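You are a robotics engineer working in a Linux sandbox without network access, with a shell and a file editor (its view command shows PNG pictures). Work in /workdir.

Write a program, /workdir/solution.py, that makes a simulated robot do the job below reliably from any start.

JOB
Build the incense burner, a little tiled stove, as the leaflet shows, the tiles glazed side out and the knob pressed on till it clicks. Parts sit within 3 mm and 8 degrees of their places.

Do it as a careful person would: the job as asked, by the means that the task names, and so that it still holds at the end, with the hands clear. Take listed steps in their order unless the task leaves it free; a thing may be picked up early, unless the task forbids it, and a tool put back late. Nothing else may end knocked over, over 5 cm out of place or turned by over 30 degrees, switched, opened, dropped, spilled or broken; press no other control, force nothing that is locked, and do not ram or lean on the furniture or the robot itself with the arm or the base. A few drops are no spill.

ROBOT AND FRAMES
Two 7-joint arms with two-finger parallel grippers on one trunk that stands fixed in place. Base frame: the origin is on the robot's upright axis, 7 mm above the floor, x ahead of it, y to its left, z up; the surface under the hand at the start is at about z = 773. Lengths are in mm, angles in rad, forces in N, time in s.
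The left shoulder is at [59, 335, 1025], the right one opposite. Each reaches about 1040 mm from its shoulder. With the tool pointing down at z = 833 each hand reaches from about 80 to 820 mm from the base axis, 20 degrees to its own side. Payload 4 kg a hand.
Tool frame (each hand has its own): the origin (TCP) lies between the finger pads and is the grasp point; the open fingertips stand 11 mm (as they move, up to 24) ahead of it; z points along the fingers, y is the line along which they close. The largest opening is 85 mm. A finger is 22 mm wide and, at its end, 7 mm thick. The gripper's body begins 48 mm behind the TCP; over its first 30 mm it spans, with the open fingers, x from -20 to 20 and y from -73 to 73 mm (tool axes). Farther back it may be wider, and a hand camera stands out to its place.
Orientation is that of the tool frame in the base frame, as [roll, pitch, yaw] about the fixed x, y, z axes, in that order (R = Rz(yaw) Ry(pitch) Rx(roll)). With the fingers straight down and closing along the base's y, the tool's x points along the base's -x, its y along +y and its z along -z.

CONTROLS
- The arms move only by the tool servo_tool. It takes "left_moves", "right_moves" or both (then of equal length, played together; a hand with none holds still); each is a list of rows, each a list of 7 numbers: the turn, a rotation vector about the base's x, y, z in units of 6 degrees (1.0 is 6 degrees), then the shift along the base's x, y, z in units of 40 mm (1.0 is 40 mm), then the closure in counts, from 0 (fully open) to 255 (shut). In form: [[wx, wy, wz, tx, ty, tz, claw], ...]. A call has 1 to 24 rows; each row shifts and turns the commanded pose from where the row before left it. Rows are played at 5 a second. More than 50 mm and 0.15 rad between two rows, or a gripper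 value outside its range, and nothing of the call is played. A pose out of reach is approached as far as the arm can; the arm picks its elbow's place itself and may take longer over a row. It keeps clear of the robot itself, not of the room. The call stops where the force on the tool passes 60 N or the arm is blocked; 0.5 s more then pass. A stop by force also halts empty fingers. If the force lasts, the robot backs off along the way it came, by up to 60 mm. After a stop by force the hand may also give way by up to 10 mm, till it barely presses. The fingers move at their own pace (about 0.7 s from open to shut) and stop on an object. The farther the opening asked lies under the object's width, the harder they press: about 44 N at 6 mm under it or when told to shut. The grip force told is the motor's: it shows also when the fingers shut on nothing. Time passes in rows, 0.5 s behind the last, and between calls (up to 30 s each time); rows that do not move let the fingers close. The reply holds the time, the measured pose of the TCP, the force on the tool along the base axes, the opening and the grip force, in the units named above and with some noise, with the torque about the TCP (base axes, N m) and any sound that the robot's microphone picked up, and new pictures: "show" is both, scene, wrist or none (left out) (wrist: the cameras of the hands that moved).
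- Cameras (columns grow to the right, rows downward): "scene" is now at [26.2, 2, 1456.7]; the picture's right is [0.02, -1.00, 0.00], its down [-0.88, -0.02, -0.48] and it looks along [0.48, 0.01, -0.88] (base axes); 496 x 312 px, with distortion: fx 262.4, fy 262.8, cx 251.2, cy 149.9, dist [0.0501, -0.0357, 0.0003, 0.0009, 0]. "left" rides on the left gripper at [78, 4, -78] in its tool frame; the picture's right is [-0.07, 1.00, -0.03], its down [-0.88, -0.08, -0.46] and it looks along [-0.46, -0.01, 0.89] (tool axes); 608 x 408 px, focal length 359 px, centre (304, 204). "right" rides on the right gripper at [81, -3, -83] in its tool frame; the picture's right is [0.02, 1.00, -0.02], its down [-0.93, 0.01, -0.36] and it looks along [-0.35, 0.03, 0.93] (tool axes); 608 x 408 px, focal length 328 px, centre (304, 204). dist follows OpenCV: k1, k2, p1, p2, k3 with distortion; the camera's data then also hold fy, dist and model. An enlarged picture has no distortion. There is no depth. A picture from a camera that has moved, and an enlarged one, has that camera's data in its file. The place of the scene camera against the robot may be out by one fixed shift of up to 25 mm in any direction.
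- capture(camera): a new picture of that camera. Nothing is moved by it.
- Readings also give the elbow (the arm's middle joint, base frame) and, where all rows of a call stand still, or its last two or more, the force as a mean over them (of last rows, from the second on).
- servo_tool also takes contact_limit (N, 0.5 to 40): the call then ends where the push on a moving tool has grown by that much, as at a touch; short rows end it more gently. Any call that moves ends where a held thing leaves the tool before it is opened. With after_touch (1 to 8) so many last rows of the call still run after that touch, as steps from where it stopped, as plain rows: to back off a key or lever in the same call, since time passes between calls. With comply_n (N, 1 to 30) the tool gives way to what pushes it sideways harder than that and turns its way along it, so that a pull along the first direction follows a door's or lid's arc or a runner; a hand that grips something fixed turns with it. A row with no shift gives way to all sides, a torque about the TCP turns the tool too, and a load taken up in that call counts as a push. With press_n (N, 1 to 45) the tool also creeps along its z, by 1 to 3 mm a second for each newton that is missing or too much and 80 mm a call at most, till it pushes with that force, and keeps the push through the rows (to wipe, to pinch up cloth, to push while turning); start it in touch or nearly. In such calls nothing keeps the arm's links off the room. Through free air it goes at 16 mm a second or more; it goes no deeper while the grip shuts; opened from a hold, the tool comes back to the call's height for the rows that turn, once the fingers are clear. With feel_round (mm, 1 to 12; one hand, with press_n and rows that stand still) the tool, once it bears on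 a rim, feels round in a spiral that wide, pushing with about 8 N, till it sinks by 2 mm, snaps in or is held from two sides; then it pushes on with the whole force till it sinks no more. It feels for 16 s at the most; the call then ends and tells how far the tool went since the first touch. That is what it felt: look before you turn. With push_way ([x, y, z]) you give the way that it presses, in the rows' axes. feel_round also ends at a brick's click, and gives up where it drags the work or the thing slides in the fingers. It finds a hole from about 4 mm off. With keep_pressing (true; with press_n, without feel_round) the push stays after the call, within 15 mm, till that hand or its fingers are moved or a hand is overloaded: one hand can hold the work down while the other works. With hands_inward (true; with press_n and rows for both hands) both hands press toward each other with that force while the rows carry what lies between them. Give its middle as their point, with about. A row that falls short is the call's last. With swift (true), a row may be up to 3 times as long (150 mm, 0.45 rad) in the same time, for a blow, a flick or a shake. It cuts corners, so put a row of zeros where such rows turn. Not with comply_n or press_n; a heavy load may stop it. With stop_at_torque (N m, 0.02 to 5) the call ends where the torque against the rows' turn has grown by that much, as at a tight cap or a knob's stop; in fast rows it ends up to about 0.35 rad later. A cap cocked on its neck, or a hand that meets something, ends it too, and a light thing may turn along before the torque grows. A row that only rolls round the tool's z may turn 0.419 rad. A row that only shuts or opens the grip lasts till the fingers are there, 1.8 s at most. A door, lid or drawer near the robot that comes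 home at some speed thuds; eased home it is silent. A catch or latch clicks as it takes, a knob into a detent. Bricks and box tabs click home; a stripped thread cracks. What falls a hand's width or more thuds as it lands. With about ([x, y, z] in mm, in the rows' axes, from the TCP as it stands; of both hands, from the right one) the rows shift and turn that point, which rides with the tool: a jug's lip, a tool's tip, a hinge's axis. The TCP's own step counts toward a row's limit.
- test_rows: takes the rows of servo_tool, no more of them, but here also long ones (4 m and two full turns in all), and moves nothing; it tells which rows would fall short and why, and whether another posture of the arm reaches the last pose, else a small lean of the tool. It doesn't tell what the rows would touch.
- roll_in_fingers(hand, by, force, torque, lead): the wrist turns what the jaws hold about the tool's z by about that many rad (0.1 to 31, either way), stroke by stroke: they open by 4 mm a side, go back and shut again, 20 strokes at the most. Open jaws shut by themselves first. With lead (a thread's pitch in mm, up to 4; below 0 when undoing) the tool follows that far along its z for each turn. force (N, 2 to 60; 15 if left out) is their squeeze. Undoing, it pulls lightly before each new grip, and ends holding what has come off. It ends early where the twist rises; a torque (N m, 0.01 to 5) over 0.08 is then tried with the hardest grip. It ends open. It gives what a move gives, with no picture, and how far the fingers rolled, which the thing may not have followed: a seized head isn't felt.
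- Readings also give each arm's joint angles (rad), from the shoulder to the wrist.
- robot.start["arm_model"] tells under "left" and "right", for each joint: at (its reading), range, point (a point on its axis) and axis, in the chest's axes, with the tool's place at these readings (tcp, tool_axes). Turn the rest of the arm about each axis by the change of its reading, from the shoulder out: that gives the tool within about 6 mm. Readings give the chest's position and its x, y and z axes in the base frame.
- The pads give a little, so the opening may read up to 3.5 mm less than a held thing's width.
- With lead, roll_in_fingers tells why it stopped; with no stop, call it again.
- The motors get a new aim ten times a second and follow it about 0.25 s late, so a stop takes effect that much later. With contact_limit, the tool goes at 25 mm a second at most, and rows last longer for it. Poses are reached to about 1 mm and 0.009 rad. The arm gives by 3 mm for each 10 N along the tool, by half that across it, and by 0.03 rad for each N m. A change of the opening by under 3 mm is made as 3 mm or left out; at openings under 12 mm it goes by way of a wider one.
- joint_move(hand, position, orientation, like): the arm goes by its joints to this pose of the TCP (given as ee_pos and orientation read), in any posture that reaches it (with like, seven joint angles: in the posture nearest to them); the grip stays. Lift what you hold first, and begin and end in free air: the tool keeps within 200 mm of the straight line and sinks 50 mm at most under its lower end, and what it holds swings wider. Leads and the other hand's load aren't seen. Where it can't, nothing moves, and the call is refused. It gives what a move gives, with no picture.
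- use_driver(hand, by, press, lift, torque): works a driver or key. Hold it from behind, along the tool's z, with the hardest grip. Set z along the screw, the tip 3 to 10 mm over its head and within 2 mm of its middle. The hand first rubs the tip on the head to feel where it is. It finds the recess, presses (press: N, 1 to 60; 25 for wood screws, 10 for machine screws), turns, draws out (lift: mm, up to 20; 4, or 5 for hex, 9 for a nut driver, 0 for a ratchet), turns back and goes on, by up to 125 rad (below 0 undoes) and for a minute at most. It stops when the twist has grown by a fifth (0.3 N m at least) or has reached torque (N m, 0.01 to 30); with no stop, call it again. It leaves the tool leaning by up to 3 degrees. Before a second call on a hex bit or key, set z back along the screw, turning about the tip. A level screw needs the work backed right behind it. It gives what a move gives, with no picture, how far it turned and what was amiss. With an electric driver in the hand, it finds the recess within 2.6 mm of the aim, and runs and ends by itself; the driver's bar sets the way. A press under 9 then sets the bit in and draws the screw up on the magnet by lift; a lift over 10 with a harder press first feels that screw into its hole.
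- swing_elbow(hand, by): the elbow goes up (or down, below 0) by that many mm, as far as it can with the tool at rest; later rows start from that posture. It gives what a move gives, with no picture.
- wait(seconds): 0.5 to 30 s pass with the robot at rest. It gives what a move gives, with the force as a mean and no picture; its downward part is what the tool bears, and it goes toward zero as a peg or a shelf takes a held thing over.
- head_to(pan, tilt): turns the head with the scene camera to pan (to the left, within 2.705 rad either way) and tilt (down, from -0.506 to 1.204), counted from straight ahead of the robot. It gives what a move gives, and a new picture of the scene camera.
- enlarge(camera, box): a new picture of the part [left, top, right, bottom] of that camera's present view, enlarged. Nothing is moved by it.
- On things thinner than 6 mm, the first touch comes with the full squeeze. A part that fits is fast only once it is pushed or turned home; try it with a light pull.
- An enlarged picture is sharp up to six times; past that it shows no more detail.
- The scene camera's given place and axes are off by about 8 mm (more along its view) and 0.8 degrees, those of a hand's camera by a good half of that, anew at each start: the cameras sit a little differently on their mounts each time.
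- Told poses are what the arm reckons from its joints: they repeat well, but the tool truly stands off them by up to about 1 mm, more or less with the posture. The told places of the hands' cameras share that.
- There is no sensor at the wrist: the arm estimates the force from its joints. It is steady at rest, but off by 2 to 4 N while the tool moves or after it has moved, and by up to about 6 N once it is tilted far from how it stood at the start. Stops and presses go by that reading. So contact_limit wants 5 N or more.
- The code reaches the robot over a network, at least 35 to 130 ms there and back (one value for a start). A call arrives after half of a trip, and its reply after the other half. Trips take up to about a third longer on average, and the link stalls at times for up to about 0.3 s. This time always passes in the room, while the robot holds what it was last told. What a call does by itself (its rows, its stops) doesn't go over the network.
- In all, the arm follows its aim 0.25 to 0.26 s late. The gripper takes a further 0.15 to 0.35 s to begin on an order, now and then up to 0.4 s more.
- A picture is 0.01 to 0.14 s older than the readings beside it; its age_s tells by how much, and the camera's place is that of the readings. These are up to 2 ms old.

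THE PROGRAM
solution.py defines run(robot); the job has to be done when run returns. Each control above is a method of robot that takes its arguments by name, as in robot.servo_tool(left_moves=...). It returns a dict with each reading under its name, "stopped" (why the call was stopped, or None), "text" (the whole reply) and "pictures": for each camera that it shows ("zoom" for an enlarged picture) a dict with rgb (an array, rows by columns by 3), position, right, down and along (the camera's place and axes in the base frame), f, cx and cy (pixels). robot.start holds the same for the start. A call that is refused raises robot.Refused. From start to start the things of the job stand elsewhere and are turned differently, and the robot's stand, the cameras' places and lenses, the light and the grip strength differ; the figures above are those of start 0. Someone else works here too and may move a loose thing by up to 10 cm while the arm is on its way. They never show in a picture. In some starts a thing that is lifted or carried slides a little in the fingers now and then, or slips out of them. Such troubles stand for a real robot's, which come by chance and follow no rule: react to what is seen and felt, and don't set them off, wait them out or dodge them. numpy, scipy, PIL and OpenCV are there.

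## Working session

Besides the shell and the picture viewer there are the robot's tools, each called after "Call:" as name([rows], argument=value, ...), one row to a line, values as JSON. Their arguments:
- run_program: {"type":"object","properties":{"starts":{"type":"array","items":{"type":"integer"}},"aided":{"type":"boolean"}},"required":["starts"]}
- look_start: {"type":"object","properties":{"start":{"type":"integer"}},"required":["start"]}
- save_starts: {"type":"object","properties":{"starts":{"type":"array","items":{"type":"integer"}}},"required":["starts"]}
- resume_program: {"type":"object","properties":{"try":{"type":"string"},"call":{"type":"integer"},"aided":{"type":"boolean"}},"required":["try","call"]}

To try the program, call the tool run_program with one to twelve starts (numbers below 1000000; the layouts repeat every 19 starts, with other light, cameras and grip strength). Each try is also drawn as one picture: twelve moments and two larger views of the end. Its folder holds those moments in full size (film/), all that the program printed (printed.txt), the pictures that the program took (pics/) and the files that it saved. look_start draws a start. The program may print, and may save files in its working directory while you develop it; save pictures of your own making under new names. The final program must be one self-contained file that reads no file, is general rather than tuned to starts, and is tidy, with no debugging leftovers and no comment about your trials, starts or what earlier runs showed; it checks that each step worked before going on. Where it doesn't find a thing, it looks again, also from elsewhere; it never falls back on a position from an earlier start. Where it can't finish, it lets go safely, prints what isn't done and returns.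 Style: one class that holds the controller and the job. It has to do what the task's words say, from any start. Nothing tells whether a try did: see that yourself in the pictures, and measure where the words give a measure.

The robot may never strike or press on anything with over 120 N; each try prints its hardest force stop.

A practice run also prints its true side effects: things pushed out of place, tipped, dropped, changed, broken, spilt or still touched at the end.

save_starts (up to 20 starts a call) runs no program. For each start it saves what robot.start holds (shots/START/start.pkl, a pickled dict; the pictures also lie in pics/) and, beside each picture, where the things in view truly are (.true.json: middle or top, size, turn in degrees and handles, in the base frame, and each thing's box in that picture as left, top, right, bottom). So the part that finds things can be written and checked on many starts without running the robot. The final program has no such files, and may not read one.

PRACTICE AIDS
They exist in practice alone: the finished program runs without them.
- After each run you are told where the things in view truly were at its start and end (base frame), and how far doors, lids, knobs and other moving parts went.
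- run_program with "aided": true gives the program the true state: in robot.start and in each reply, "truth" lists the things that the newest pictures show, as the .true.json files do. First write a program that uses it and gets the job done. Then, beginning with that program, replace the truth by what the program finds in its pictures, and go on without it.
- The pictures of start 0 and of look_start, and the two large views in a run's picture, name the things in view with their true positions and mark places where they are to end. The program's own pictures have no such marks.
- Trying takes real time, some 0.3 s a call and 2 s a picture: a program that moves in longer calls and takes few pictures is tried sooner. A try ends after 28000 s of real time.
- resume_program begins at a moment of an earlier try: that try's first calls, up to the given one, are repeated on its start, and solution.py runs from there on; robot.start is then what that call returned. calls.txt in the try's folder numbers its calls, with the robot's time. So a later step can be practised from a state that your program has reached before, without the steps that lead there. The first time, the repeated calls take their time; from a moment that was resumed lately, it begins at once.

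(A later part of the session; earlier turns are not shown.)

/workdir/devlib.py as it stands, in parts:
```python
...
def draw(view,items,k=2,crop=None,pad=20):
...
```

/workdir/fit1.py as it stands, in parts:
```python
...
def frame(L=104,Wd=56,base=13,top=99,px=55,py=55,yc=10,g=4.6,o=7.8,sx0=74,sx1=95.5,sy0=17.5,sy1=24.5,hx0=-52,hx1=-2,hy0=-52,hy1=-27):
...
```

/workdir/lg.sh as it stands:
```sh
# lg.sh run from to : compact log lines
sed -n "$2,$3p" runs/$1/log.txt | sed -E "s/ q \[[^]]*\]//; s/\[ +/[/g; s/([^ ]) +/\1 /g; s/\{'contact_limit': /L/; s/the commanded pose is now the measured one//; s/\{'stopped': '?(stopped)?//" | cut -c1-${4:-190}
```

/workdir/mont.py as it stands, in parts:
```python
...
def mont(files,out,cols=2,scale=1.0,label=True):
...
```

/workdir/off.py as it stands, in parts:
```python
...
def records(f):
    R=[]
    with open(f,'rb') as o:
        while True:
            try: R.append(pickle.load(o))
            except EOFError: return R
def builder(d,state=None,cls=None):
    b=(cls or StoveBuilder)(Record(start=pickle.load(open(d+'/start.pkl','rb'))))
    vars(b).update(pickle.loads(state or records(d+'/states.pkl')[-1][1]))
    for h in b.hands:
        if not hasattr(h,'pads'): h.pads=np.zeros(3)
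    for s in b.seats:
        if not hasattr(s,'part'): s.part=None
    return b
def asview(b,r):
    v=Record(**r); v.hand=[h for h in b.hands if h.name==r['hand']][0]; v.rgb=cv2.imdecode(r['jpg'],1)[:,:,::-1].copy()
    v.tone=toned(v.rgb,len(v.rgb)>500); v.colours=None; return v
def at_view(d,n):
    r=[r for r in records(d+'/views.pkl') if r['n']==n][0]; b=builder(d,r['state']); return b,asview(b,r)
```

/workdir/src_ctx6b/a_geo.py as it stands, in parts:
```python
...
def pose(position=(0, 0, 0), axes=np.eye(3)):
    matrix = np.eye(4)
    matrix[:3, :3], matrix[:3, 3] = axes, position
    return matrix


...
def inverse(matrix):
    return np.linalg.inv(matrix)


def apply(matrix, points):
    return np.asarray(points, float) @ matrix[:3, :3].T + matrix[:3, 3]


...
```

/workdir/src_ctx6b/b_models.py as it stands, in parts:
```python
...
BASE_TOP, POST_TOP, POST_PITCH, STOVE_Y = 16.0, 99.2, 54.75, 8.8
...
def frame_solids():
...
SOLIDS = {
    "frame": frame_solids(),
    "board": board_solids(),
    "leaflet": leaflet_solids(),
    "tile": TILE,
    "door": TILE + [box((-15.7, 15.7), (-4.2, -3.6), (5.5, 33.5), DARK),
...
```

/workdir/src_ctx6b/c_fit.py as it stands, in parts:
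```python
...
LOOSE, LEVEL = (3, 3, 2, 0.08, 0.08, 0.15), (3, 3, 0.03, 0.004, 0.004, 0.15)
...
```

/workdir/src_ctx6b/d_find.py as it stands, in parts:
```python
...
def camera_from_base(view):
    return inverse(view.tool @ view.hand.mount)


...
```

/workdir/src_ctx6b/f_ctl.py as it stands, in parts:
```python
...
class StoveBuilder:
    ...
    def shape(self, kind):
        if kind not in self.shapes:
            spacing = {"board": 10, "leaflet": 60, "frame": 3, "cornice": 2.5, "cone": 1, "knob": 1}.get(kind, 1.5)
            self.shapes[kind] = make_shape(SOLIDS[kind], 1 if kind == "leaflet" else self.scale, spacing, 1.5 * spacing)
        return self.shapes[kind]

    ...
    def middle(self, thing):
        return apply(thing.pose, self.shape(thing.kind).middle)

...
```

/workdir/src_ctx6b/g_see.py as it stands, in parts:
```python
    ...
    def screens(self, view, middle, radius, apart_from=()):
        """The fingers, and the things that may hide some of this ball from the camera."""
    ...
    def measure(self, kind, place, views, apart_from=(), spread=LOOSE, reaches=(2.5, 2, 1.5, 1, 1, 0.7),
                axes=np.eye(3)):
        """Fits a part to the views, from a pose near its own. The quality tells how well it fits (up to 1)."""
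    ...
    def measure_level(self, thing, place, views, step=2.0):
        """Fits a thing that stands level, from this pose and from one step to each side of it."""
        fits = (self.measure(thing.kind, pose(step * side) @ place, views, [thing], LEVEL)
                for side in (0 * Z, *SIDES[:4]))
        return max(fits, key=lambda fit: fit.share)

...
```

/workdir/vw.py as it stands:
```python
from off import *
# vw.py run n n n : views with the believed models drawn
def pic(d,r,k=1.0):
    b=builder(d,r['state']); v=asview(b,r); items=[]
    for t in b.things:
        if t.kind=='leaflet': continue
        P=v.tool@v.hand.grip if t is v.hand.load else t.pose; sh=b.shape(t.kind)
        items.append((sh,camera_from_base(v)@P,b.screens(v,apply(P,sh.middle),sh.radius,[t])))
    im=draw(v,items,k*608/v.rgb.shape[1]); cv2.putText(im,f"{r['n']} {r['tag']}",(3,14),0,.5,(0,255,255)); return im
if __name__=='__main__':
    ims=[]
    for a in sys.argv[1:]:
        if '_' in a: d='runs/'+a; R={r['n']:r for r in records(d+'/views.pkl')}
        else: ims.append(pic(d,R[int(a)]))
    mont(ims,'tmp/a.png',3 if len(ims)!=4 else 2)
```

View /workdir/tmp/a.png

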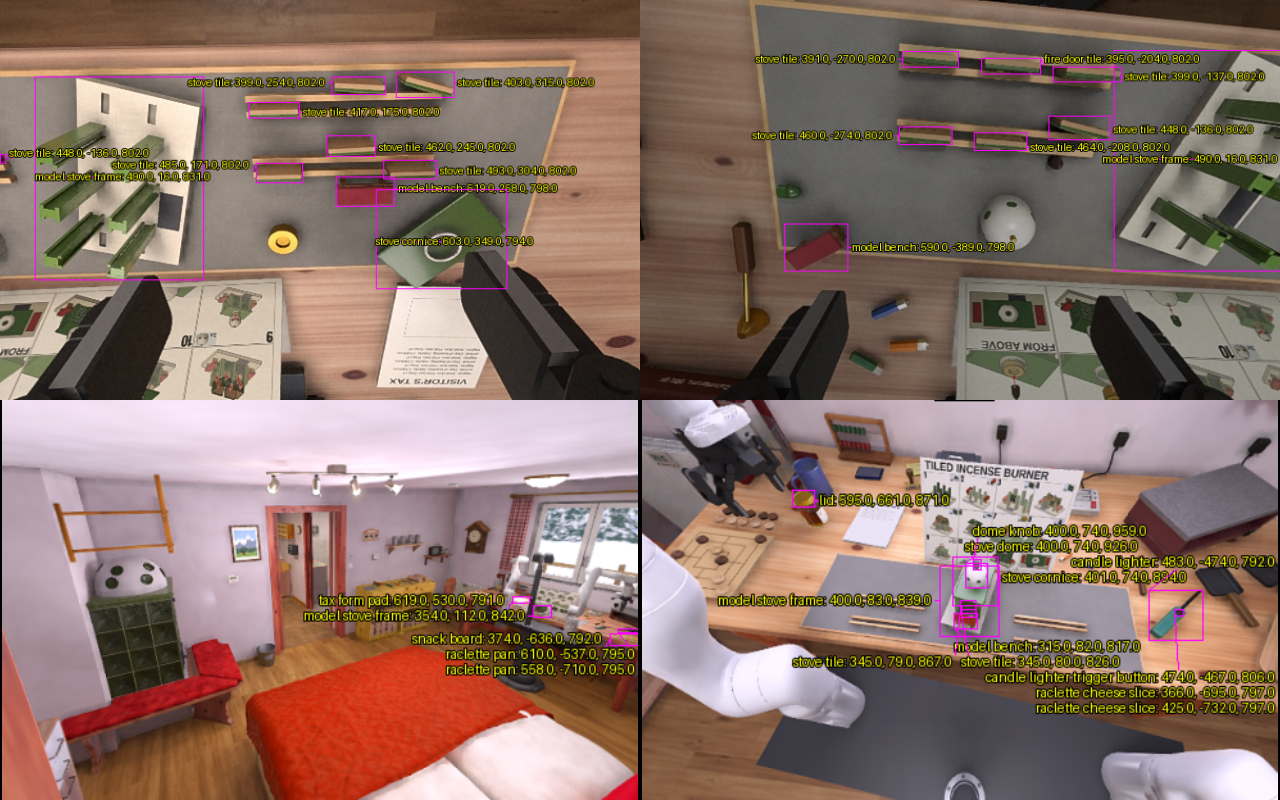

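```bash
cd /workdir && grep -n 'def hidden_by' -A16 src/a_geo.py; cat > t65.py <<'E'
from off import *
np.set_printoptions(precision=1,suppress=True,linewidth=250)
for run in sys.argv[1:]:
    d='runs/'+run; R=[r for r in records(d+'/views.pkl') if r['tag']=='centre']; F0=None; print('==',run)
    for r in R:
        b=builder(d,r['state']); v=asview(b,r); V=[v]
        if F0 is None: F0=b.frame.pose; shapes=b.shapes
        b.shapes=shapes
        ax=lambda f: apply(inverse(F0)@f.pose,b.scale*STOVE_Y*Y*(f.kind!='cornice'))[:2]-(0,b.scale*STOVE_Y)
        c=[t for t in b.things if t.kind=='cornice'][0]
        A=b.measure_level(b.frame,b.frame.pose,V,1)
        cf=b.measure_level(c,c.pose,V); c.pose=cf.pose
        B=b.measure('frame',b.frame.pose,V,[b.frame],LEVEL)
        s0=b.screens
        b.screens=lambda *a: [(s,p,2.5) for s,p,m in s0(*a)]
        C=b.measure('frame',b.frame.pose,V,[b.frame],LEVEL)
        D=b.measure_level(b.frame,b.frame.pose,V,2)
        print(r['n'],r['hand'][0],'cor',ax(cf),*['| %s %.2f %d'%(ax(f),f.share,f.count) for f in (A,B,C,D)],C.deviation[:2])
E
python t65.py 026_start96 026_start103 026_start80 026_start99 | sed -E 's/ +/ /g; s/\[ /[/g'
```

```text
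158:def hidden_by(shape, eye, points, margin=-0.05):
159-    """Which points the shape, grown by the margin, hides from the eye (all in the shape's frame)."""
160-    rays = points - eye
161-    hidden = np.zeros(len(points), bool)
162-    near = norm(np.cross(unit(rays), shape.middle - eye), axis=1) < shape.radius + 2 * abs(margin)
163-    if near.any():
164-        outside = (shape.planes[:, :3] @ eye + shape.planes[:, 3] - margin).astype(np.float32)
165-        rate = (rays[near] @ shape.planes[:, :3].T + 1e-7).astype(np.float32)
166-        crossing = -outside / rate
167-        enter = np.maximum.reduceat(np.where(rate < 0, crossing, 0), shape.first, axis=1)
168-        leave = np.minimum.reduceat(np.where(rate > 0, crossing, 1), shape.first, axis=1)
169-        hidden[near] = (np.maximum(enter, 0) < np.minimum(leave, 1)).any(1)
170-    return hidden
== 026_start96
67 l cor [1.5 0.3] | [-3.4 -1.1] 0.92 42 | [-1. -2.5] 0.55 103 | [0.2 -0.1] 1.00 10 | [0.2 -0.1] 1.00 10 [2.9 2.6]
68 l cor [-1.7 -0.4] | [0.7 0.3] 0.84 262 | [0.7 0.3] 0.84 262 | [0.7 0.3] 0.86 103 | [-1.6 -0.8] 1.00 10 [0.2 0.4]
69 l cor [0.5 1.1] | [0.5 0.6] 0.74 177 | [0.5 0.5] 0.73 174 | [0.7 0.1] 0.96 31 | [-1.6 -0.8] 1.00 10 [0.3 2.2]
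73 r cor [2.5 1.8] | [1.5 0.9] 0.62 206 | [1.5 0.9] 0.61 211 | [1.4 0.8] 0.62 111 | [1.4 0.8] 0.63 111 [0.3 0.5]
77 r cor [3.2 1.4] | [1.2 1.1] 0.87 508 | [1.7 0.5] 0.63 507 | [-0.9 0.5] 0.56 321 | [1.2 1.2] 0.89 348 [0.2 0.1]
78 r cor [3.2 1.4] | [1.1 1. ] 0.89 508 | [1.1 1. ] 0.88 514 | [1.1 1.1] 0.91 342 | [1.1 1.1] 0.91 342 [0.1 0.1]
83 r cor [3.3 1. ] | [0.9 0.6] 0.57 276 | [0.9 0.8] 0.56 288 | [0.9 0.7] 0.51 184 | [0.9 0.7] 0.51 184 [0.2 0.4]
90 l cor [1.3 1.7] | [0.5 0.6] 0.88 303 | [0.5 0.6] 0.85 339 | [0.4 0.7] 0.91 175 | [0.5 0.7] 0.91 175 [0.3 0.2]
== 026_start103
66 l cor [0.7 0.7] | [0.3 -0.2] 0.92 571 | [0.3 -0.2] 0.92 571 | [0.3 -0.2] 0.96 391 | [0.3 -0.2] 0.96 391 [0.1 0.1]
67 l cor [0.3 -0.2] | [0.2 -0.2] 0.91 564 | [0.2 -0.2] 0.91 564 | [0.2 -0.2] 0.96 383 | [0.2 -0.2] 0.96 383 [0.1 0.1]
72 l cor [1.4 -0.8] | [-0.2 0.1] 0.99 141 | [-0.2 0.1] 1.00 140 | [-0.2 0.1] 1.00 111 | [-0.2 0.1] 1.00 111 [0.4 0.2]
73 l cor [2.5 -1.1] | [0.9 -0.2] 0.99 141 | [0.9 -0.2] 1.00 140 | [0.9 -0.2] 1.00 114 | [0.9 -0.2] 1.00 114 [0.4 0.2]
74 l cor [3. -1.2] | [1.3 -0.3] 0.97 144 | [1.3 -0.3] 1.00 140 | [1.3 -0.3] 1.00 115 | [1.3 -0.3] 1.00 115 [0.3 0.2]
79 r cor [4.4 -2.3] | [2.8 -2. ] 0.75 267 | [1.8 -0.5] 0.49 315 | [1.9 -0.4] 0.35 221 | [2.8 -2. ] 0.66 171 [0.3 0.6]
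87 r cor [6. -2.6] | [1.8 -2.2] 0.75 430 | [1.8 -2. ] 0.70 433 | [1.7 -2. ] 0.78 217 | [1.7 -2. ] 0.78 217 [0.2 0.2]
88 r cor [5.7 -2.5] | [1.9 -2.1] 0.76 433 | [1.8 -2. ] 0.75 431 | [1.7 -1.9] 0.76 229 | [1.7 -1.9] 0.76 229 [0.2 0.2]
93 r cor [5.4 -2.9] | [3.3 -0.4] 0.48 252 | [-1.2 -1.5] 0.41 169 | [-1. -2.] 0.59 92 | [4.3 -2.4] 0.79 196 [0.3 0.9]
103 l cor [3.2 -2.4] | [-1.7 -1.3] 0.76 123 | [-1.7 -1.3] 0.84 110 | [-1.7 -1.3] 0.88 103 | [2.7 -1.3] 1.00 101 [0.3 0.2]
104 l cor [2.6 -1.5] | [3. -1.4] 0.86 127 | [-1. -1.4] 0.84 107 | [-1. -1.4] 0.88 100 | [3. -1.4] 0.99 98 [0.3 0.2]
105 l cor [2.3 -1.6] | [2.7 -1.5] 0.82 129 | [-1.6 -1.5] 0.85 110 | [-1.6 -1.5] 0.88 104 | [2.7 -1.5] 1.00 101 [0.3 0.2]
== 026_start80
76 l cor [0.1 0.2] | [0.2 -0.2] 0.75 518 | [0.2 -0.2] 0.74 519 | [0.2 -0.3] 0.78 349 | [0.2 -0.3] 0.79 349 [0.1 0.1]
80 l cor [-0.4 0.3] | [-0.1 -0.2] 0.79 452 | [-0.1 -0.2] 0.79 455 | [-0.1 -0.1] 0.76 271 | [-0.1 -0.1] 0.76 277 [0.1 0.2]
81 l cor [-0.9 0.6] | [-0.2 -0.1] 0.79 454 | [-0.2 -0.1] 0.79 454 | [-0.2 0. ] 0.73 271 | [-0.2 0. ] 0.73 271 [0.1 0.2]
85 l cor [-0.5 0.7] | [1.1 -0.2] 0.79 68 | [-0.2 -0.2] 0.80 96 | [-0. -0.1] 1.00 14 | [-0. -0.1] 1.00 14 [2.3 3. ]
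86 l cor [-0.6 0.5] | [0.8 -0.4] 0.75 71 | [0.8 -0.5] 0.86 62 | [-0. -0.1] 1.00 14 | [-0. -0.1] 1.00 14 [2.4 3. ]
95 l cor [-0.9 0.8] | [0.1 0. ] 0.99 89 | [0.1 0. ] 0.99 89 | [0.1 0. ] 1.00 74 | [0.1 0. ] 1.00 74 [0.2 0.4]
96 l cor [-0.9 1.1] | [0.1 0.3] 0.99 90 | [0.1 0.3] 0.99 90 | [0.2 0.1] 1.00 21 | [0.2 0.1] 1.00 21 [1.7 1. ]
103 l cor [-0.4 0.9] | [-0.3 0.4] 1.00 25 | [-0.5 -0.1] 0.89 68 | [0. -0.2] 1.00 18 | [0. -0.2] 1.00 18 [2.1 3. ]
104 l cor [-0.5 1. ] | [0. -0.1] 1.00 18 | [0. -0.1] 1.00 18 | [0. -0.1] 1.00 16 | [0. -0.1] 1.00 16 [2.2 3. ]
== 026_start99
67 l cor [0.3 0.3] | [-0.5 -0.2] 0.75 139 | [-0.5 -0.2] 0.75 139 | [0. -0.] 1.00 14 | [0. -0.] 1.00 14 [2.2 3. ]
68 l cor [-1.9 -0.4] | [-0.2 -0.3] 0.78 192 | [-0.2 -0.3] 0.78 192 | [-0.3 -0.3] 0.86 53 | [-1.9 0. ] 1.00 14 [0.6 0.3]
69 l cor [-0.8 -0.2] | [-0.4 -0.4] 0.74 161 | [-0.4 -0.4] 0.74 161 | [-0.4 -0.4] 0.97 27 | [-0.2 -1.3] 1.00 14 [0.9 0.5]
73 l cor [0.7 -0.1] | [-0.3 -0.3] 0.69 480 | [-0.3 -0.3] 0.70 463 | [-0.3 -0.3] 0.66 288 | [-0.3 -0.3] 0.66 288 [0.1 0.2]
77 r cor [0.1 0.2] | [-0.8 -0.3] 0.73 504 | [-0.9 -0.3] 0.75 494 | [-0.9 -0.3] 0.75 311 | [-0.9 -0.3] 0.76 311 [0.1 0.2]
78 r cor [0.2 0.1] | [-0.8 -0.5] 0.73 503 | [-0.8 -0.5] 0.75 482 | [-0.8 -0.4] 0.74 302 | [-0.8 -0.4] 0.74 302 [0.1 0.2]
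83 l cor [0.9 0.1] | [-0.2 0. ] 0.79 112 | [-0.2 0. ] 1.00 89 | [-0.2 0. ] 1.00 75 | [-0.2 0. ] 1.00 75 [0.2 0.4]
84 l cor [0.8 -0. ] | [-0.3 -0.1] 1.00 86 | [-0.3 -0.1] 1.00 86 | [-0.2 -0.1] 1.00 74 | [-0.2 -0.1] 1.00 74 [0.2 0.4]
92 l cor [1.1 0.1] | [-0.1 0. ] 0.72 482 | [-0.1 0. ] 0.72 477 | [-0. 0.1] 0.69 272 | [-0. 0.1] 0.69 272 [0.2 0.2]
93 l cor [0.8 -0.1] | [-0.4 -0.2] 0.74 447 | [-0.3 -0.2] 0.74 446 | [-0.3 -0.1] 0.70 265 | [-0.3 -0.1] 0.70 265 [0.1 0.2]
```

```bash
cd /workdir && cat > t66.py <<'E'
from off import *
np.set_printoptions(precision=2,suppress=True,linewidth=250)
ims=[]
for a in sys.argv[1:]:
    run,n=a.split(':'); b,v=at_view('runs/'+run,int(n)); V=[v]
    c=[t for t in b.things if t.kind=='cornice'][0]
    cf=b.measure_level(c,c.pose,V); c.pose=cf.pose
    A=b.measure_level(b.frame,b.frame.pose,V,2)
    g=b.measure('cornice',c.pose,V,[c]); print(a,cf.share,g.share,g.values,g.deviation)
    g=b.measure('frame',A.pose,V,[b.frame]); print(a,A.share,g.share,g.values,g.deviation)
    items=[(b.shape(t.kind),camera_from_base(v)@P,b.screens(v,b.middle(t),120,[t])) for t,P in ((c,c.pose),(b.frame,A.pose))]
    ims.append(draw(v,items,.75))
mont(ims,'tmp/a.png',2)
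E
python t66.py 026_start103:87 026_start103:104 026_start96:77 026_start96:90
```

```text
026_start103:87 0.8760634202223557 0.9076305371985588 [ 0.01 -0.05  0.01  0.    0.01 -0.  ] [0.15 0.22 0.36 0.01 0.01 0.  ]
026_start103:87 0.7564362002090669 0.7970200641663782 [-0.24 -0.16 -1.35  0.01 -0.01 -0.  ] [0.25 0.2  0.9  0.01 0.01 0.  ]
026_start103:104 0.889763779527559 1.0 [0.02 0.07 0.63 0.   0.01 0.  ] [0.2  0.17 0.59 0.03 0.02 0.  ]
026_start103:104 0.99 1.0 [ 0.13 -0.1   0.16  0.    0.   -0.  ] [1.1  1.47 0.93 0.04 0.02 0.  ]
026_start96:77 0.8877492998747548 0.9581890020669843 [0.19 0.71 1.36 0.   0.   0.01] [0.14 0.18 0.25 0.01 0.01 0.  ]
026_start96:77 0.851891852814017 0.8647371704815424 [0.01 0.06 0.66 0.   0.   0.  ] [0.1  0.1  0.57 0.   0.   0.  ]
026_start96:90 0.9556831691576086 0.9782608695652174 [ 0.06  0.08 -0.55  0.   -0.    0.  ] [0.22 0.17 0.59 0.03 0.01 0.  ]
026_start96:90 0.8569629410375185 0.8490184194492529 [-0.03 -0.08 -0.08  0.   -0.   -0.  ] [0.18 0.19 0.59 0.01 0.   0.  ]
```

View /workdir/tmp/a.png

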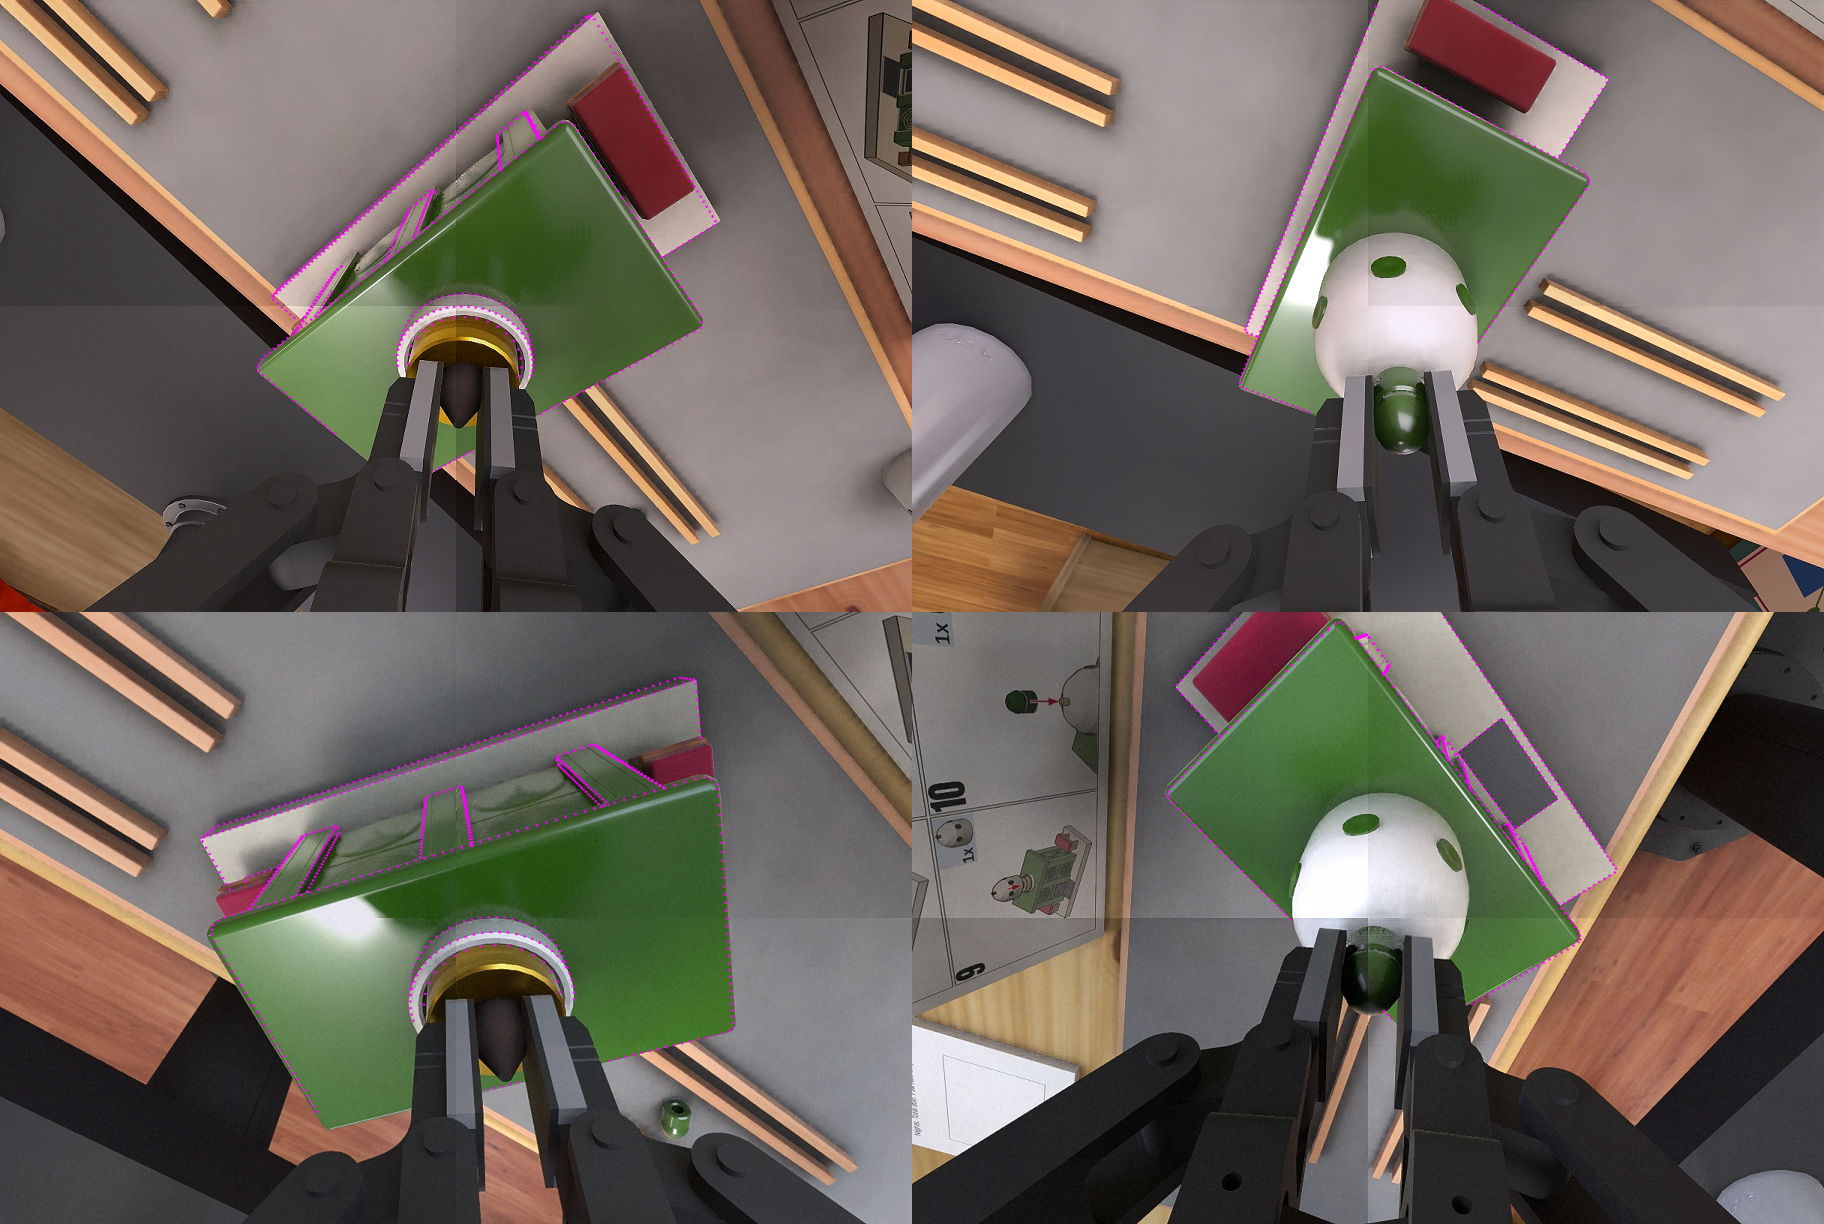

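```bash
cd /workdir && cat > t65.py <<'E'
from off import *
np.set_printoptions(precision=1,suppress=True,linewidth=250)
SOLIDS['plinth']=frame_solids()[:2]
for run in sys.argv[1:]:
    d='runs/'+run; R=[r for r in records(d+'/views.pkl') if r['tag']=='centre']; F0=None; print('==',run)
    for r in R:
        b=builder(d,r['state']); v=asview(b,r); V=[v]
        if F0 is None: F0=b.frame.pose; shapes=b.shapes
        b.shapes=shapes
        ax=lambda f: apply(inverse(F0)@f.pose,b.scale*STOVE_Y*Y*(f.kind!='cornice'))[:2]-(0,b.scale*STOVE_Y)
        c=[t for t in b.things if t.kind=='cornice'][0]
        cf=b.measure_level(c,c.pose,V); c.pose=cf.pose
        P=pose((c.pose[:3,3]-apply(b.frame.pose,b.scale*STOVE_Y*Y))*(1,1,0))@b.frame.pose
        A=b.measure('plinth',P,V,spread=(1.3,1.3,.03,.004,.004,.005))
        B=b.measure('plinth',P,V,spread=(1.3,1.3,.03,.004,.004,.005),reaches=(3.5,3,2,1.5,1,.7))
        print(r['n'],r['hand'][0],'cor',ax(cf),*['| %s %.2f %d'%(ax(f),f.share,f.count) for f in (A,B)],A.deviation[:2],'rel',ax(cf)-ax(A))
E
python t65.py 026_start96 026_start103 026_start98 026_start99 | sed -E 's/ +/ /g; s/\[ /[/g'
```

```text
== 026_start96
67 l cor [1.5 0.3] | [1.5 -1.5] 0.99 27 | [1.5 -1.5] 0.96 27 [1.2 0.7] rel [0. 1.8]
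68 l cor [-1.7 -0.4] | [-1.7 -1.7] 0.99 24 | [-1.7 -1.7] 0.99 24 [1.2 0.7] rel [0. 1.3]
69 l cor [0.5 1.1] | [0.4 -1.4] 0.88 27 | [0.4 -1.4] 0.88 27 [1.2 0.7] rel [0. 2.4]
73 r cor [2.5 1.8] | [2.5 -0.8] 0.72 55 | [2.5 -0.8] 0.71 55 [1.2 0.7] rel [0. 2.7]
77 r cor [3.2 1.4] | [2.4 1.2] 0.34 336 | [2.5 1.7] 0.70 294 [0.3 0.2] rel [0.8 0.2]
78 r cor [3.2 1.4] | [2.3 1.1] 0.37 336 | [2.3 1.6] 0.78 291 [0.3 0.2] rel [0.9 0.3]
83 r cor [3.3 1. ] | [4.3 2.6] 0.58 86 | [3.3 2.6] 0.50 82 [0.9 0.6] rel [-0.9 -1.6]
90 l cor [1.3 1.7] | [-0.7 1.6] 0.42 273 | [-0.5 1.6] 0.33 269 [0.3 0.3] rel [2. 0.1]
== 026_start103
66 l cor [0.7 0.7] | [0.2 -0.2] 0.99 415 | [0.2 -0.2] 0.99 415 [0.2 0.1] rel [0.5 0.9]
67 l cor [0.3 -0.2] | [0.2 -0.2] 0.99 419 | [0.2 -0.2] 0.99 419 [0.2 0.1] rel [0.1 0. ]
72 l cor [1.4 -0.8] | [-0.2 0.1] 1.00 277 | [-0.2 0.1] 1.00 277 [0.1 0.1] rel [1.6 -0.9]
73 l cor [2.5 -1.1] | [0.9 -0.2] 1.00 277 | [0.9 -0.2] 1.00 277 [0.1 0.1] rel [1.6 -0.9]
74 l cor [3. -1.2] | [1.4 -0.3] 1.00 278 | [1.4 -0.3] 1.00 278 [0.1 0.1] rel [1.6 -0.8]
79 r cor [4.4 -2.3] | [2.9 -1.9] 1.00 115 | [2.9 -1.9] 1.00 115 [0.2 0.3] rel [1.5 -0.4]
87 r cor [6. -2.6] | [4. -2.] 0.97 247 | [4. -2.] 0.97 247 [0.1 0.1] rel [2. -0.7]
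88 r cor [5.7 -2.5] | [3.9 -1.9] 0.98 246 | [3.9 -1.9] 0.98 246 [0.1 0.1] rel [1.8 -0.6]
93 r cor [5.4 -2.9] | [4.2 -2.5] 0.99 139 | [4.2 -2.5] 0.99 139 [0.1 0.3] rel [1.2 -0.5]
103 l cor [3.2 -2.4] | [2.7 -1.3] 1.00 206 | [2.7 -1.3] 1.00 206 [0.2 0.1] rel [0.5 -1.1]
104 l cor [2.6 -1.5] | [3. -1.4] 0.99 199 | [3. -1.4] 0.99 199 [0.2 0.1] rel [-0.4 -0.1]
105 l cor [2.3 -1.6] | [2.7 -1.5] 1.00 205 | [2.7 -1.5] 1.00 205 [0.2 0.1] rel [-0.4 -0.1]
== 026_start98
68 l cor [-0.4 -0.3] | [0.3 -0.2] 0.72 301 | [0.3 -0.2] 0.72 301 [0.3 0.1] rel [-0.7 -0.1]
76 r cor [-0.5 -0.5] | [0.2 -0.9] 0.99 376 | [0.2 -0.9] 0.99 376 [0.2 0.1] rel [-0.8 0.3]
77 r cor [0.6 -0.6] | [0.6 -0.7] 0.81 382 | [0.6 -0.8] 0.77 374 [0.2 0.1] rel [-0. 0.2]
81 l cor [-1.3 -0.9] | [-1.2 -0.2] 0.96 24 | [-1.2 -0.2] 0.96 24 [1.3 0.4] rel [-0.1 -0.7]
86 r cor [-0.5 -1.5] | [0.5 -0.7] 0.87 447 | [0.5 -0.7] 0.88 443 [0.2 0.1] rel [-1. -0.9]
87 r cor [-0.6 -0.2] | [0.4 -0.5] 0.84 447 | [0.4 -0.5] 0.84 438 [0.2 0.1] rel [-1. 0.3]
94 l cor [-2. 0.7] | [0. 0.] 1.00 210 | [0. 0.] 1.00 210 [0.2 0.1] rel [-2. 0.7]
95 l cor [-0.8 0.5] | [-0.1 -0.2] 0.99 208 | [-0.1 -0.2] 0.99 208 [0.2 0.1] rel [-0.6 0.7]
== 026_start99
67 l cor [0.3 0.3] | [0.2 -0.2] 0.99 35 | [0.2 -0.2] 0.99 35 [0.4 1.3] rel [0. 0.5]
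68 l cor [-1.9 -0.4] | [-2. -0.4] 0.97 36 | [-2. -0.4] 0.97 36 [0.4 1.3] rel [0. -0.]
69 l cor [-0.8 -0.2] | [-0.8 -0.4] 0.95 36 | [-0.8 -0.4] 0.95 36 [0.4 1.3] rel [0. 0.3]
73 l cor [0.7 -0.1] | [-0.2 -0.3] 0.98 314 | [-0.2 -0.3] 0.98 314 [0.1 0.2] rel [1. 0.2]
77 r cor [0.1 0.2] | [-0.9 -0.4] 0.89 366 | [-0.9 -0.4] 0.85 383 [0.1 0.3] rel [0.9 0.6]
78 r cor [0.2 0.1] | [-0.9 -0.4] 0.88 212 | [-0.9 -0.4] 0.85 221 [0.1 0.3] rel [1. 0.5]
83 l cor [0.9 0.1] | [-0.2 0. ] 1.00 178 | [-0.2 0. ] 1.00 178 [0.1 0.2] rel [1.1 0.1]
84 l cor [0.8 -0. ] | [-0.3 -0.1] 1.00 175 | [-0.3 -0.1] 1.00 175 [0.1 0.2] rel [1.1 0. ]
92 l cor [1.1 0.1] | [-0.1 0. ] 0.97 384 | [-0.1 0. ] 0.97 384 [0.1 0.2] rel [1.2 0. ]
93 l cor [0.8 -0.1] | [-0.3 -0.2] 0.96 357 | [-0.3 -0.2] 0.96 353 [0.1 0.2] rel [1.2 0.1]
```

```bash
cd /workdir && n=$(grep -n 'put #.*<dish dish' runs/026_start83/log.txt | head -1 | cut -d: -f1); sh lg.sh 026_start83 $((n-6)) $((n+20)) 150 | grep -v 'sight_load'; V=$(sh lg.sh 026_start83 $n $((n+40)) | grep 'view' | awk '{print $2}' | head -3 | tr '\n' ' '); n=$(grep -n 'put #.*<cornice' runs/026_start96/log.txt | head -1 | cut -d: -f1); sh lg.sh 026_start96 $((n-5)) $((n+42)) 150 | grep -v 'sight_load\|L8'; W=$(sh lg.sh 026_start96 $n $((n+40)) | grep 'view' | awk '{print $2}' | head -3 | tr '\n' ' '); python vw.py 026_start83 $V 026_start96 $W
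```

```text
  = measure <fit dish q0.87 s0.99 c0.98 n121 v[2.03 -1.39 0.03 -0. 0. -0. ] [488.68 -305. 775.29] z[0. 0. 1.] y-107.0> 0.0s
  = measure <fit dish q0.86 s0.97 c0.98 n122 v[-1.74 -0.27 0.03 -0. 0. 0.01] [488.74 -305.02 775.29] z[0. 0. 1.] y-106.3> 0.0s
  = measure <fit dish q0.88 s1.00 c0.98 n121 v[0.04 -0.05 0.02 -0. 0. -0. ] [488.72 -305.05 775.31] z[0. 0. 1.] y-107.3> 0.0s
   . r #396 8 [489.28 -302.81 807.17] err [0.32 -0.19 -0.57] F [1.0, 0.6, 0.9] gap 46.0 0.1 t 648.7 L8} 
   . r #397 1 [489.28 -302.81 807.17] err [0.12 -0.19 -0.67] F [1.0, 0.4, 1.4] gap 34.0 82.4 t 650.1 
   . r #398 5 [489.28 -302.81 867.17] err [0.42 0.61 -0.67] F [0.4, -0.2, -0.9] gap 33.5 83.0 t 652.4 
 put #398 <right> <dish dish>
   . r #399 18 [538.6 139.3 949.65] err [0.2 0. -0.55] F [0.4, 0.4, 0.9] gap 33.5 82.3 t 657.4 
   view 69 put
  = measure_level <fit cornice q0.51 s0.86 c0.32 n212 v[0.55 -2.08 0. -0. 0. 0. ] [541.26 138.95 872.92] z[0. 0. 1.] y-101.0> 0.1s
   = measure <fit dish q0.62 s0.87 c0.61 n94 v[0.54 0.07 0. 0. -0. -0. ] [540.41 139.13 918.43] z[0. -0. 1.] y-11.4> 0.0s
   . r #402 3 [539.73 139.09 931.65] err [0.17 -0.19 -0.25] F [0.4, -0.1, 1.9] gap 33.5 82.3 t 660.0 L8} 
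   . r #403 12 [539.73 139.09 910.06] err [0.57 0.51 11.94] F [1.0, 0.1, 1.8] gap 33.5 82.4 t 662.5 L7} "stopped in row 10 (right hand): the force on 
  correct_height #403 <right> -2.19
   . r #404 3 [539.73 139.09 941.84] err [0.47 1.01 -0.64] F [2.3, 0.6, -1.4] gap 33.5 83.1 t 664.4 
   . r #405 1 [537.59 139.41 941.84] err [0.21 0.99 -0.94] F [3.7, -0.4, -1.3] gap 33.5 82.6 t 665.2 
   view 70 put
  = measure_level <fit cornice q0.54 s0.91 c0.32 n202 v[-1.79 0.22 -0. -0. 0. 0. ] [541.48 139.16 872.92] z[0. 0. 1.] y-101.0> 0.1s
   = measure <fit dish q0.34 s0.49 c0.56 n97 v[0.5 0.03 0.01 0. -0. -0. ] [541.35 139.87 907.49] z[0. -0. 1.] y-10.9> 0.0s
   = improve <fit dish q0.63 s0.93 c0.55 n94 v[-1.37 0.18 2.1 -0.01 -0.04 0. ] [540.36 139.98 909.6 ] z[-0.04 0.01 1. ] y-10.7> 0.2s
   . r #408 2 [538.73 139.43 934. ] err [0.17 0.17 -0.4 ] F [1.9, -0.4, 0.5] gap 33.5 83.0 t 667.7 L8} 
   . r #409 12 [538.73 139.43 912.55] err [0.07 0.37 14.05] F [2.6, 0.7, 3.0] gap 33.5 83.0 t 669.9 L7} "stopped in row 8 (right hand): the force on t
  centre #409 <right> <dish [541.48 139.18 888.61] z[0. 0. 1.] y-11.0>
  = measure <fit cornice q0.93 s0.98 c0.97 n304 v[0.33 2.14 -0.05 -0. 0. 0. ] [595.2 411.54 793.16] z[0. 0. 1.] y159.1> 0.0s
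  = measure <fit cornice q0.93 s0.98 c0.98 n304 v[0.36 -0.12 -0.04 -0. 0. -0. ] [595.18 411.56 793.12] z[0. 0. 1.] y159.1> 0.0s
   . l #364 1 [595.44 411.88 832.51] err [0.36 0.22 -0.21] F [-2.7, 0.8, -0.2] gap 42.5 65.5 t 600.6 
   . l #365 5 [595.44 411.88 892.51] err [0.16 -0.38 -0.21] F [-2.3, 1.2, -2.5] gap 42.5 65.4 t 602.3 
 put #365 <left> <cornice cornice>
   . l #366 12 [484.35 109.38 954.6 ] err [0.45 -0.78 0.3 ] F [-1.1, 0.9, -3.8] gap 42.5 64.9 t 605.4 
   view 64 put
  = measure_level <fit frame q0.36 s0.71 c0.23 n168 v[0.95 -0.15 -0. -0. -0. 0.04] [530.39 71.59 793.21] z[-0. 0. 1.] y-27.1> 0.2s
   = measure <fit cornice q0.87 s0.97 c0.89 n216 v[0.26 -0.01 0.02 -0. -0. 0. ] [484.37 109.15 915.08] z[0. 0. 1.] y150.5> 0.0s
   = measure <fit cornice q0.54 s0.61 c0.87 n223 v[0.34 -0.05 0.02 -0. 0. 0. ] [484.48 109.05 915.08] z[0. 0. 1.] y159.1> 0.0s
   = measure <fit cornice q0.54 s0.60 c0.89 n220 v[0.35 -0.06 0.02 0. 0. 0. ] [484.5 109.07 915.08] z[0. 0. 1.] y158.0> 0.0s
   = measure <fit cornice q0.54 s0.61 c0.89 n221 v[0.36 -0.03 0.02 -0. 0. 0. ] [484.48 109.05 915.08] z[0. 0. 1.] y156.8> 0.0s
   = measure <fit cornice q0.57 s0.63 c0.90 n220 v[0.35 -0.03 0.02 -0. -0. 0. ] [484.48 109.06 915.08] z[0. 0. 1.] y155.7> 0.0s
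   = measure <fit cornice q0.61 s0.68 c0.90 n218 v[0.35 -0.01 0.02 -0. -0. 0. ] [484.46 109.07 915.08] z[0. 0. 1.] y154.5> 0.0s
   = measure <fit cornice q0.63 s0.70 c0.90 n217 v[0.38 -0.01 0.01 -0. -0. 0. ] [484.49 109.06 915.09] z[0. 0. 1.] y153.4> 0.0s
   = measure <fit cornice q0.68 s0.76 c0.89 n215 v[0.36 -0.01 0.02 -0. -0. 0. ] [484.46 109.07 915.08] z[0. 0. 1.] y152.2> 0.0s
   = measure <fit cornice q0.80 s0.90 c0.90 n216 v[0.32 0.05 0.02 -0. -0. 0. ] [484.39 109.04 915.08] z[0. 0. 1.] y150.9> 0.0s
   = measure <fit cornice q0.83 s0.93 c0.89 n217 v[0.4 -0.06 0.01 0. -0. -0. ] [484.53 109.14 915.09] z[0. -0. 1.] y150.0> 0.0s
   = measure <fit cornice q0.71 s0.80 c0.89 n216 v[0.41 -0.03 0.01 0. -0. -0. ] [484.52 109.12 915.08] z[0. -0. 1.] y148.9> 0.0s
   = measure <fit cornice q0.66 s0.74 c0.88 n215 v[0.4 -0.03 0.01 0. -0. -0. ] [484.51 109.14 915.08] z[0. -0. 1.] y147.7> 0.0s
   = measure <fit cornice q0.60 s0.68 c0.87 n216 v[0.41 -0.02 0.02 0. -0. -0. ] [484.51 109.13 915.08] z[0. -0. 1.] y146.6> 0.0s
   = measure <fit cornice q0.55 s0.62 c0.87 n217 v[0.4 0. 0.02 0. -0. -0. ] [484.49 109.13 915.08] z[0. -0. 1.] y145.4> 0.0s
   = measure <fit cornice q0.52 s0.59 c0.87 n217 v[0.42 0.03 0.02 0. -0. -0. ] [484.49 109.11 915.08] z[0. 0. 1.] y144.2> 0.0s
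   = measure <fit cornice q0.53 s0.60 c0.86 n216 v[0.43 0.03 0.02 0. 0. -0. ] [484.5 109.11 915.08] z[0. 0. 1.] y143.1> 0.0s
   = measure <fit cornice q0.53 s0.60 c0.86 n218 v[0.43 0.03 0.02 0. -0. 0. ] [484.5 109.12 915.08] z[0. 0. 1.] y141.9> 0.0s
   . l #372 12 [534.65 79.75 914.83] err [0.25 1.15 16.07] F [-0.5, 1.1, -3.2] gap 42.5 65.0 t 613.6 L7} "stopped in row 7 (left hand): the force on t
  correct_height #372 <left> 0.10
   . l #373 3 [534.65 79.75 944.5 ] err [-0.15 0.25 -0.3 ] F [-0.9, 1.5, -3.8] gap 42.5 65.1 t 614.8 
   . l #374 6 [481.26 107.29 944.5 ] err [0.34 0.71 -0.3 ] F [-1.5, -0.3, -3.5] gap 42.5 64.9 t 616.6 
   view 65 put
  = measure_level <fit frame q0.31 s0.64 c0.20 n162 v[1.45 0.21 0. -0. -0. 0.05] [529.83 71.8 793.21] z[-0. 0. 1.] y-24.3> 0.2s
   = measure <fit cornice q0.85 s0.95 c0.90 n216 v[0.23 0.02 -0.03 -0. 0. 0. ] [481.44 107.88 904.73] z[0. -0. 1.] y152.8> 0.0s
   = measure <fit cornice q0.52 s0.59 c0.87 n223 v[0.11 0.01 0.01 -0. 0. 0. ] [481.38 107.91 904.69] z[0. -0. 1.] y161.4> 0.0s
   = measure <fit cornice q0.53 s0.60 c0.88 n220 v[0.11 0. 0.01 -0. 0. 0. ] [481.39 107.92 904.69] z[0. -0. 1.] y160.3> 0.0s
   = measure <fit cornice q0.55 s0.61 c0.89 n220 v[0.11 0.02 0.01 -0. 0. 0. ] [481.37 107.91 904.69] z[0. -0. 1.] y159.1> 0.0s
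   = measure <fit cornice q0.55 s0.61 c0.90 n220 v[0.12 0.03 0.01 -0. 0. 0. ] [481.37 107.91 904.69] z[0. -0. 1.] y158.0> 0.0s
   = measure <fit cornice q0.61 s0.68 c0.90 n218 v[0.12 0.03 0.01 -0. -0. -0. ] [481.36 107.91 904.69] z[0. -0. 1.] y156.9> 0.0s
   = measure <fit cornice q0.63 s0.70 c0.90 n217 v[0.13 0.02 0.01 -0. -0. 0. ] [481.37 107.91 904.69] z[0. -0. 1.] y155.7> 0.0s
   = measure <fit cornice q0.68 s0.75 c0.90 n217 v[0.14 0.03 0.01 -0. -0. 0. ] [481.37 107.91 904.69] z[0. -0. 1.] y154.5> 0.0s
   = measure <fit cornice q0.87 s0.97 c0.90 n216 v[0.14 0.11 -0. -0. -0. 0. ] [481.31 107.82 904.7 ] z[0. -0. 1.] y153.2> 0.0s
   = measure <fit cornice q0.87 s0.98 c0.90 n217 v[0.16 -0.06 -0. 0. -0. -0. ] [481.43 108.01 904.71] z[0. -0. 1.] y152.4> 0.0s
```

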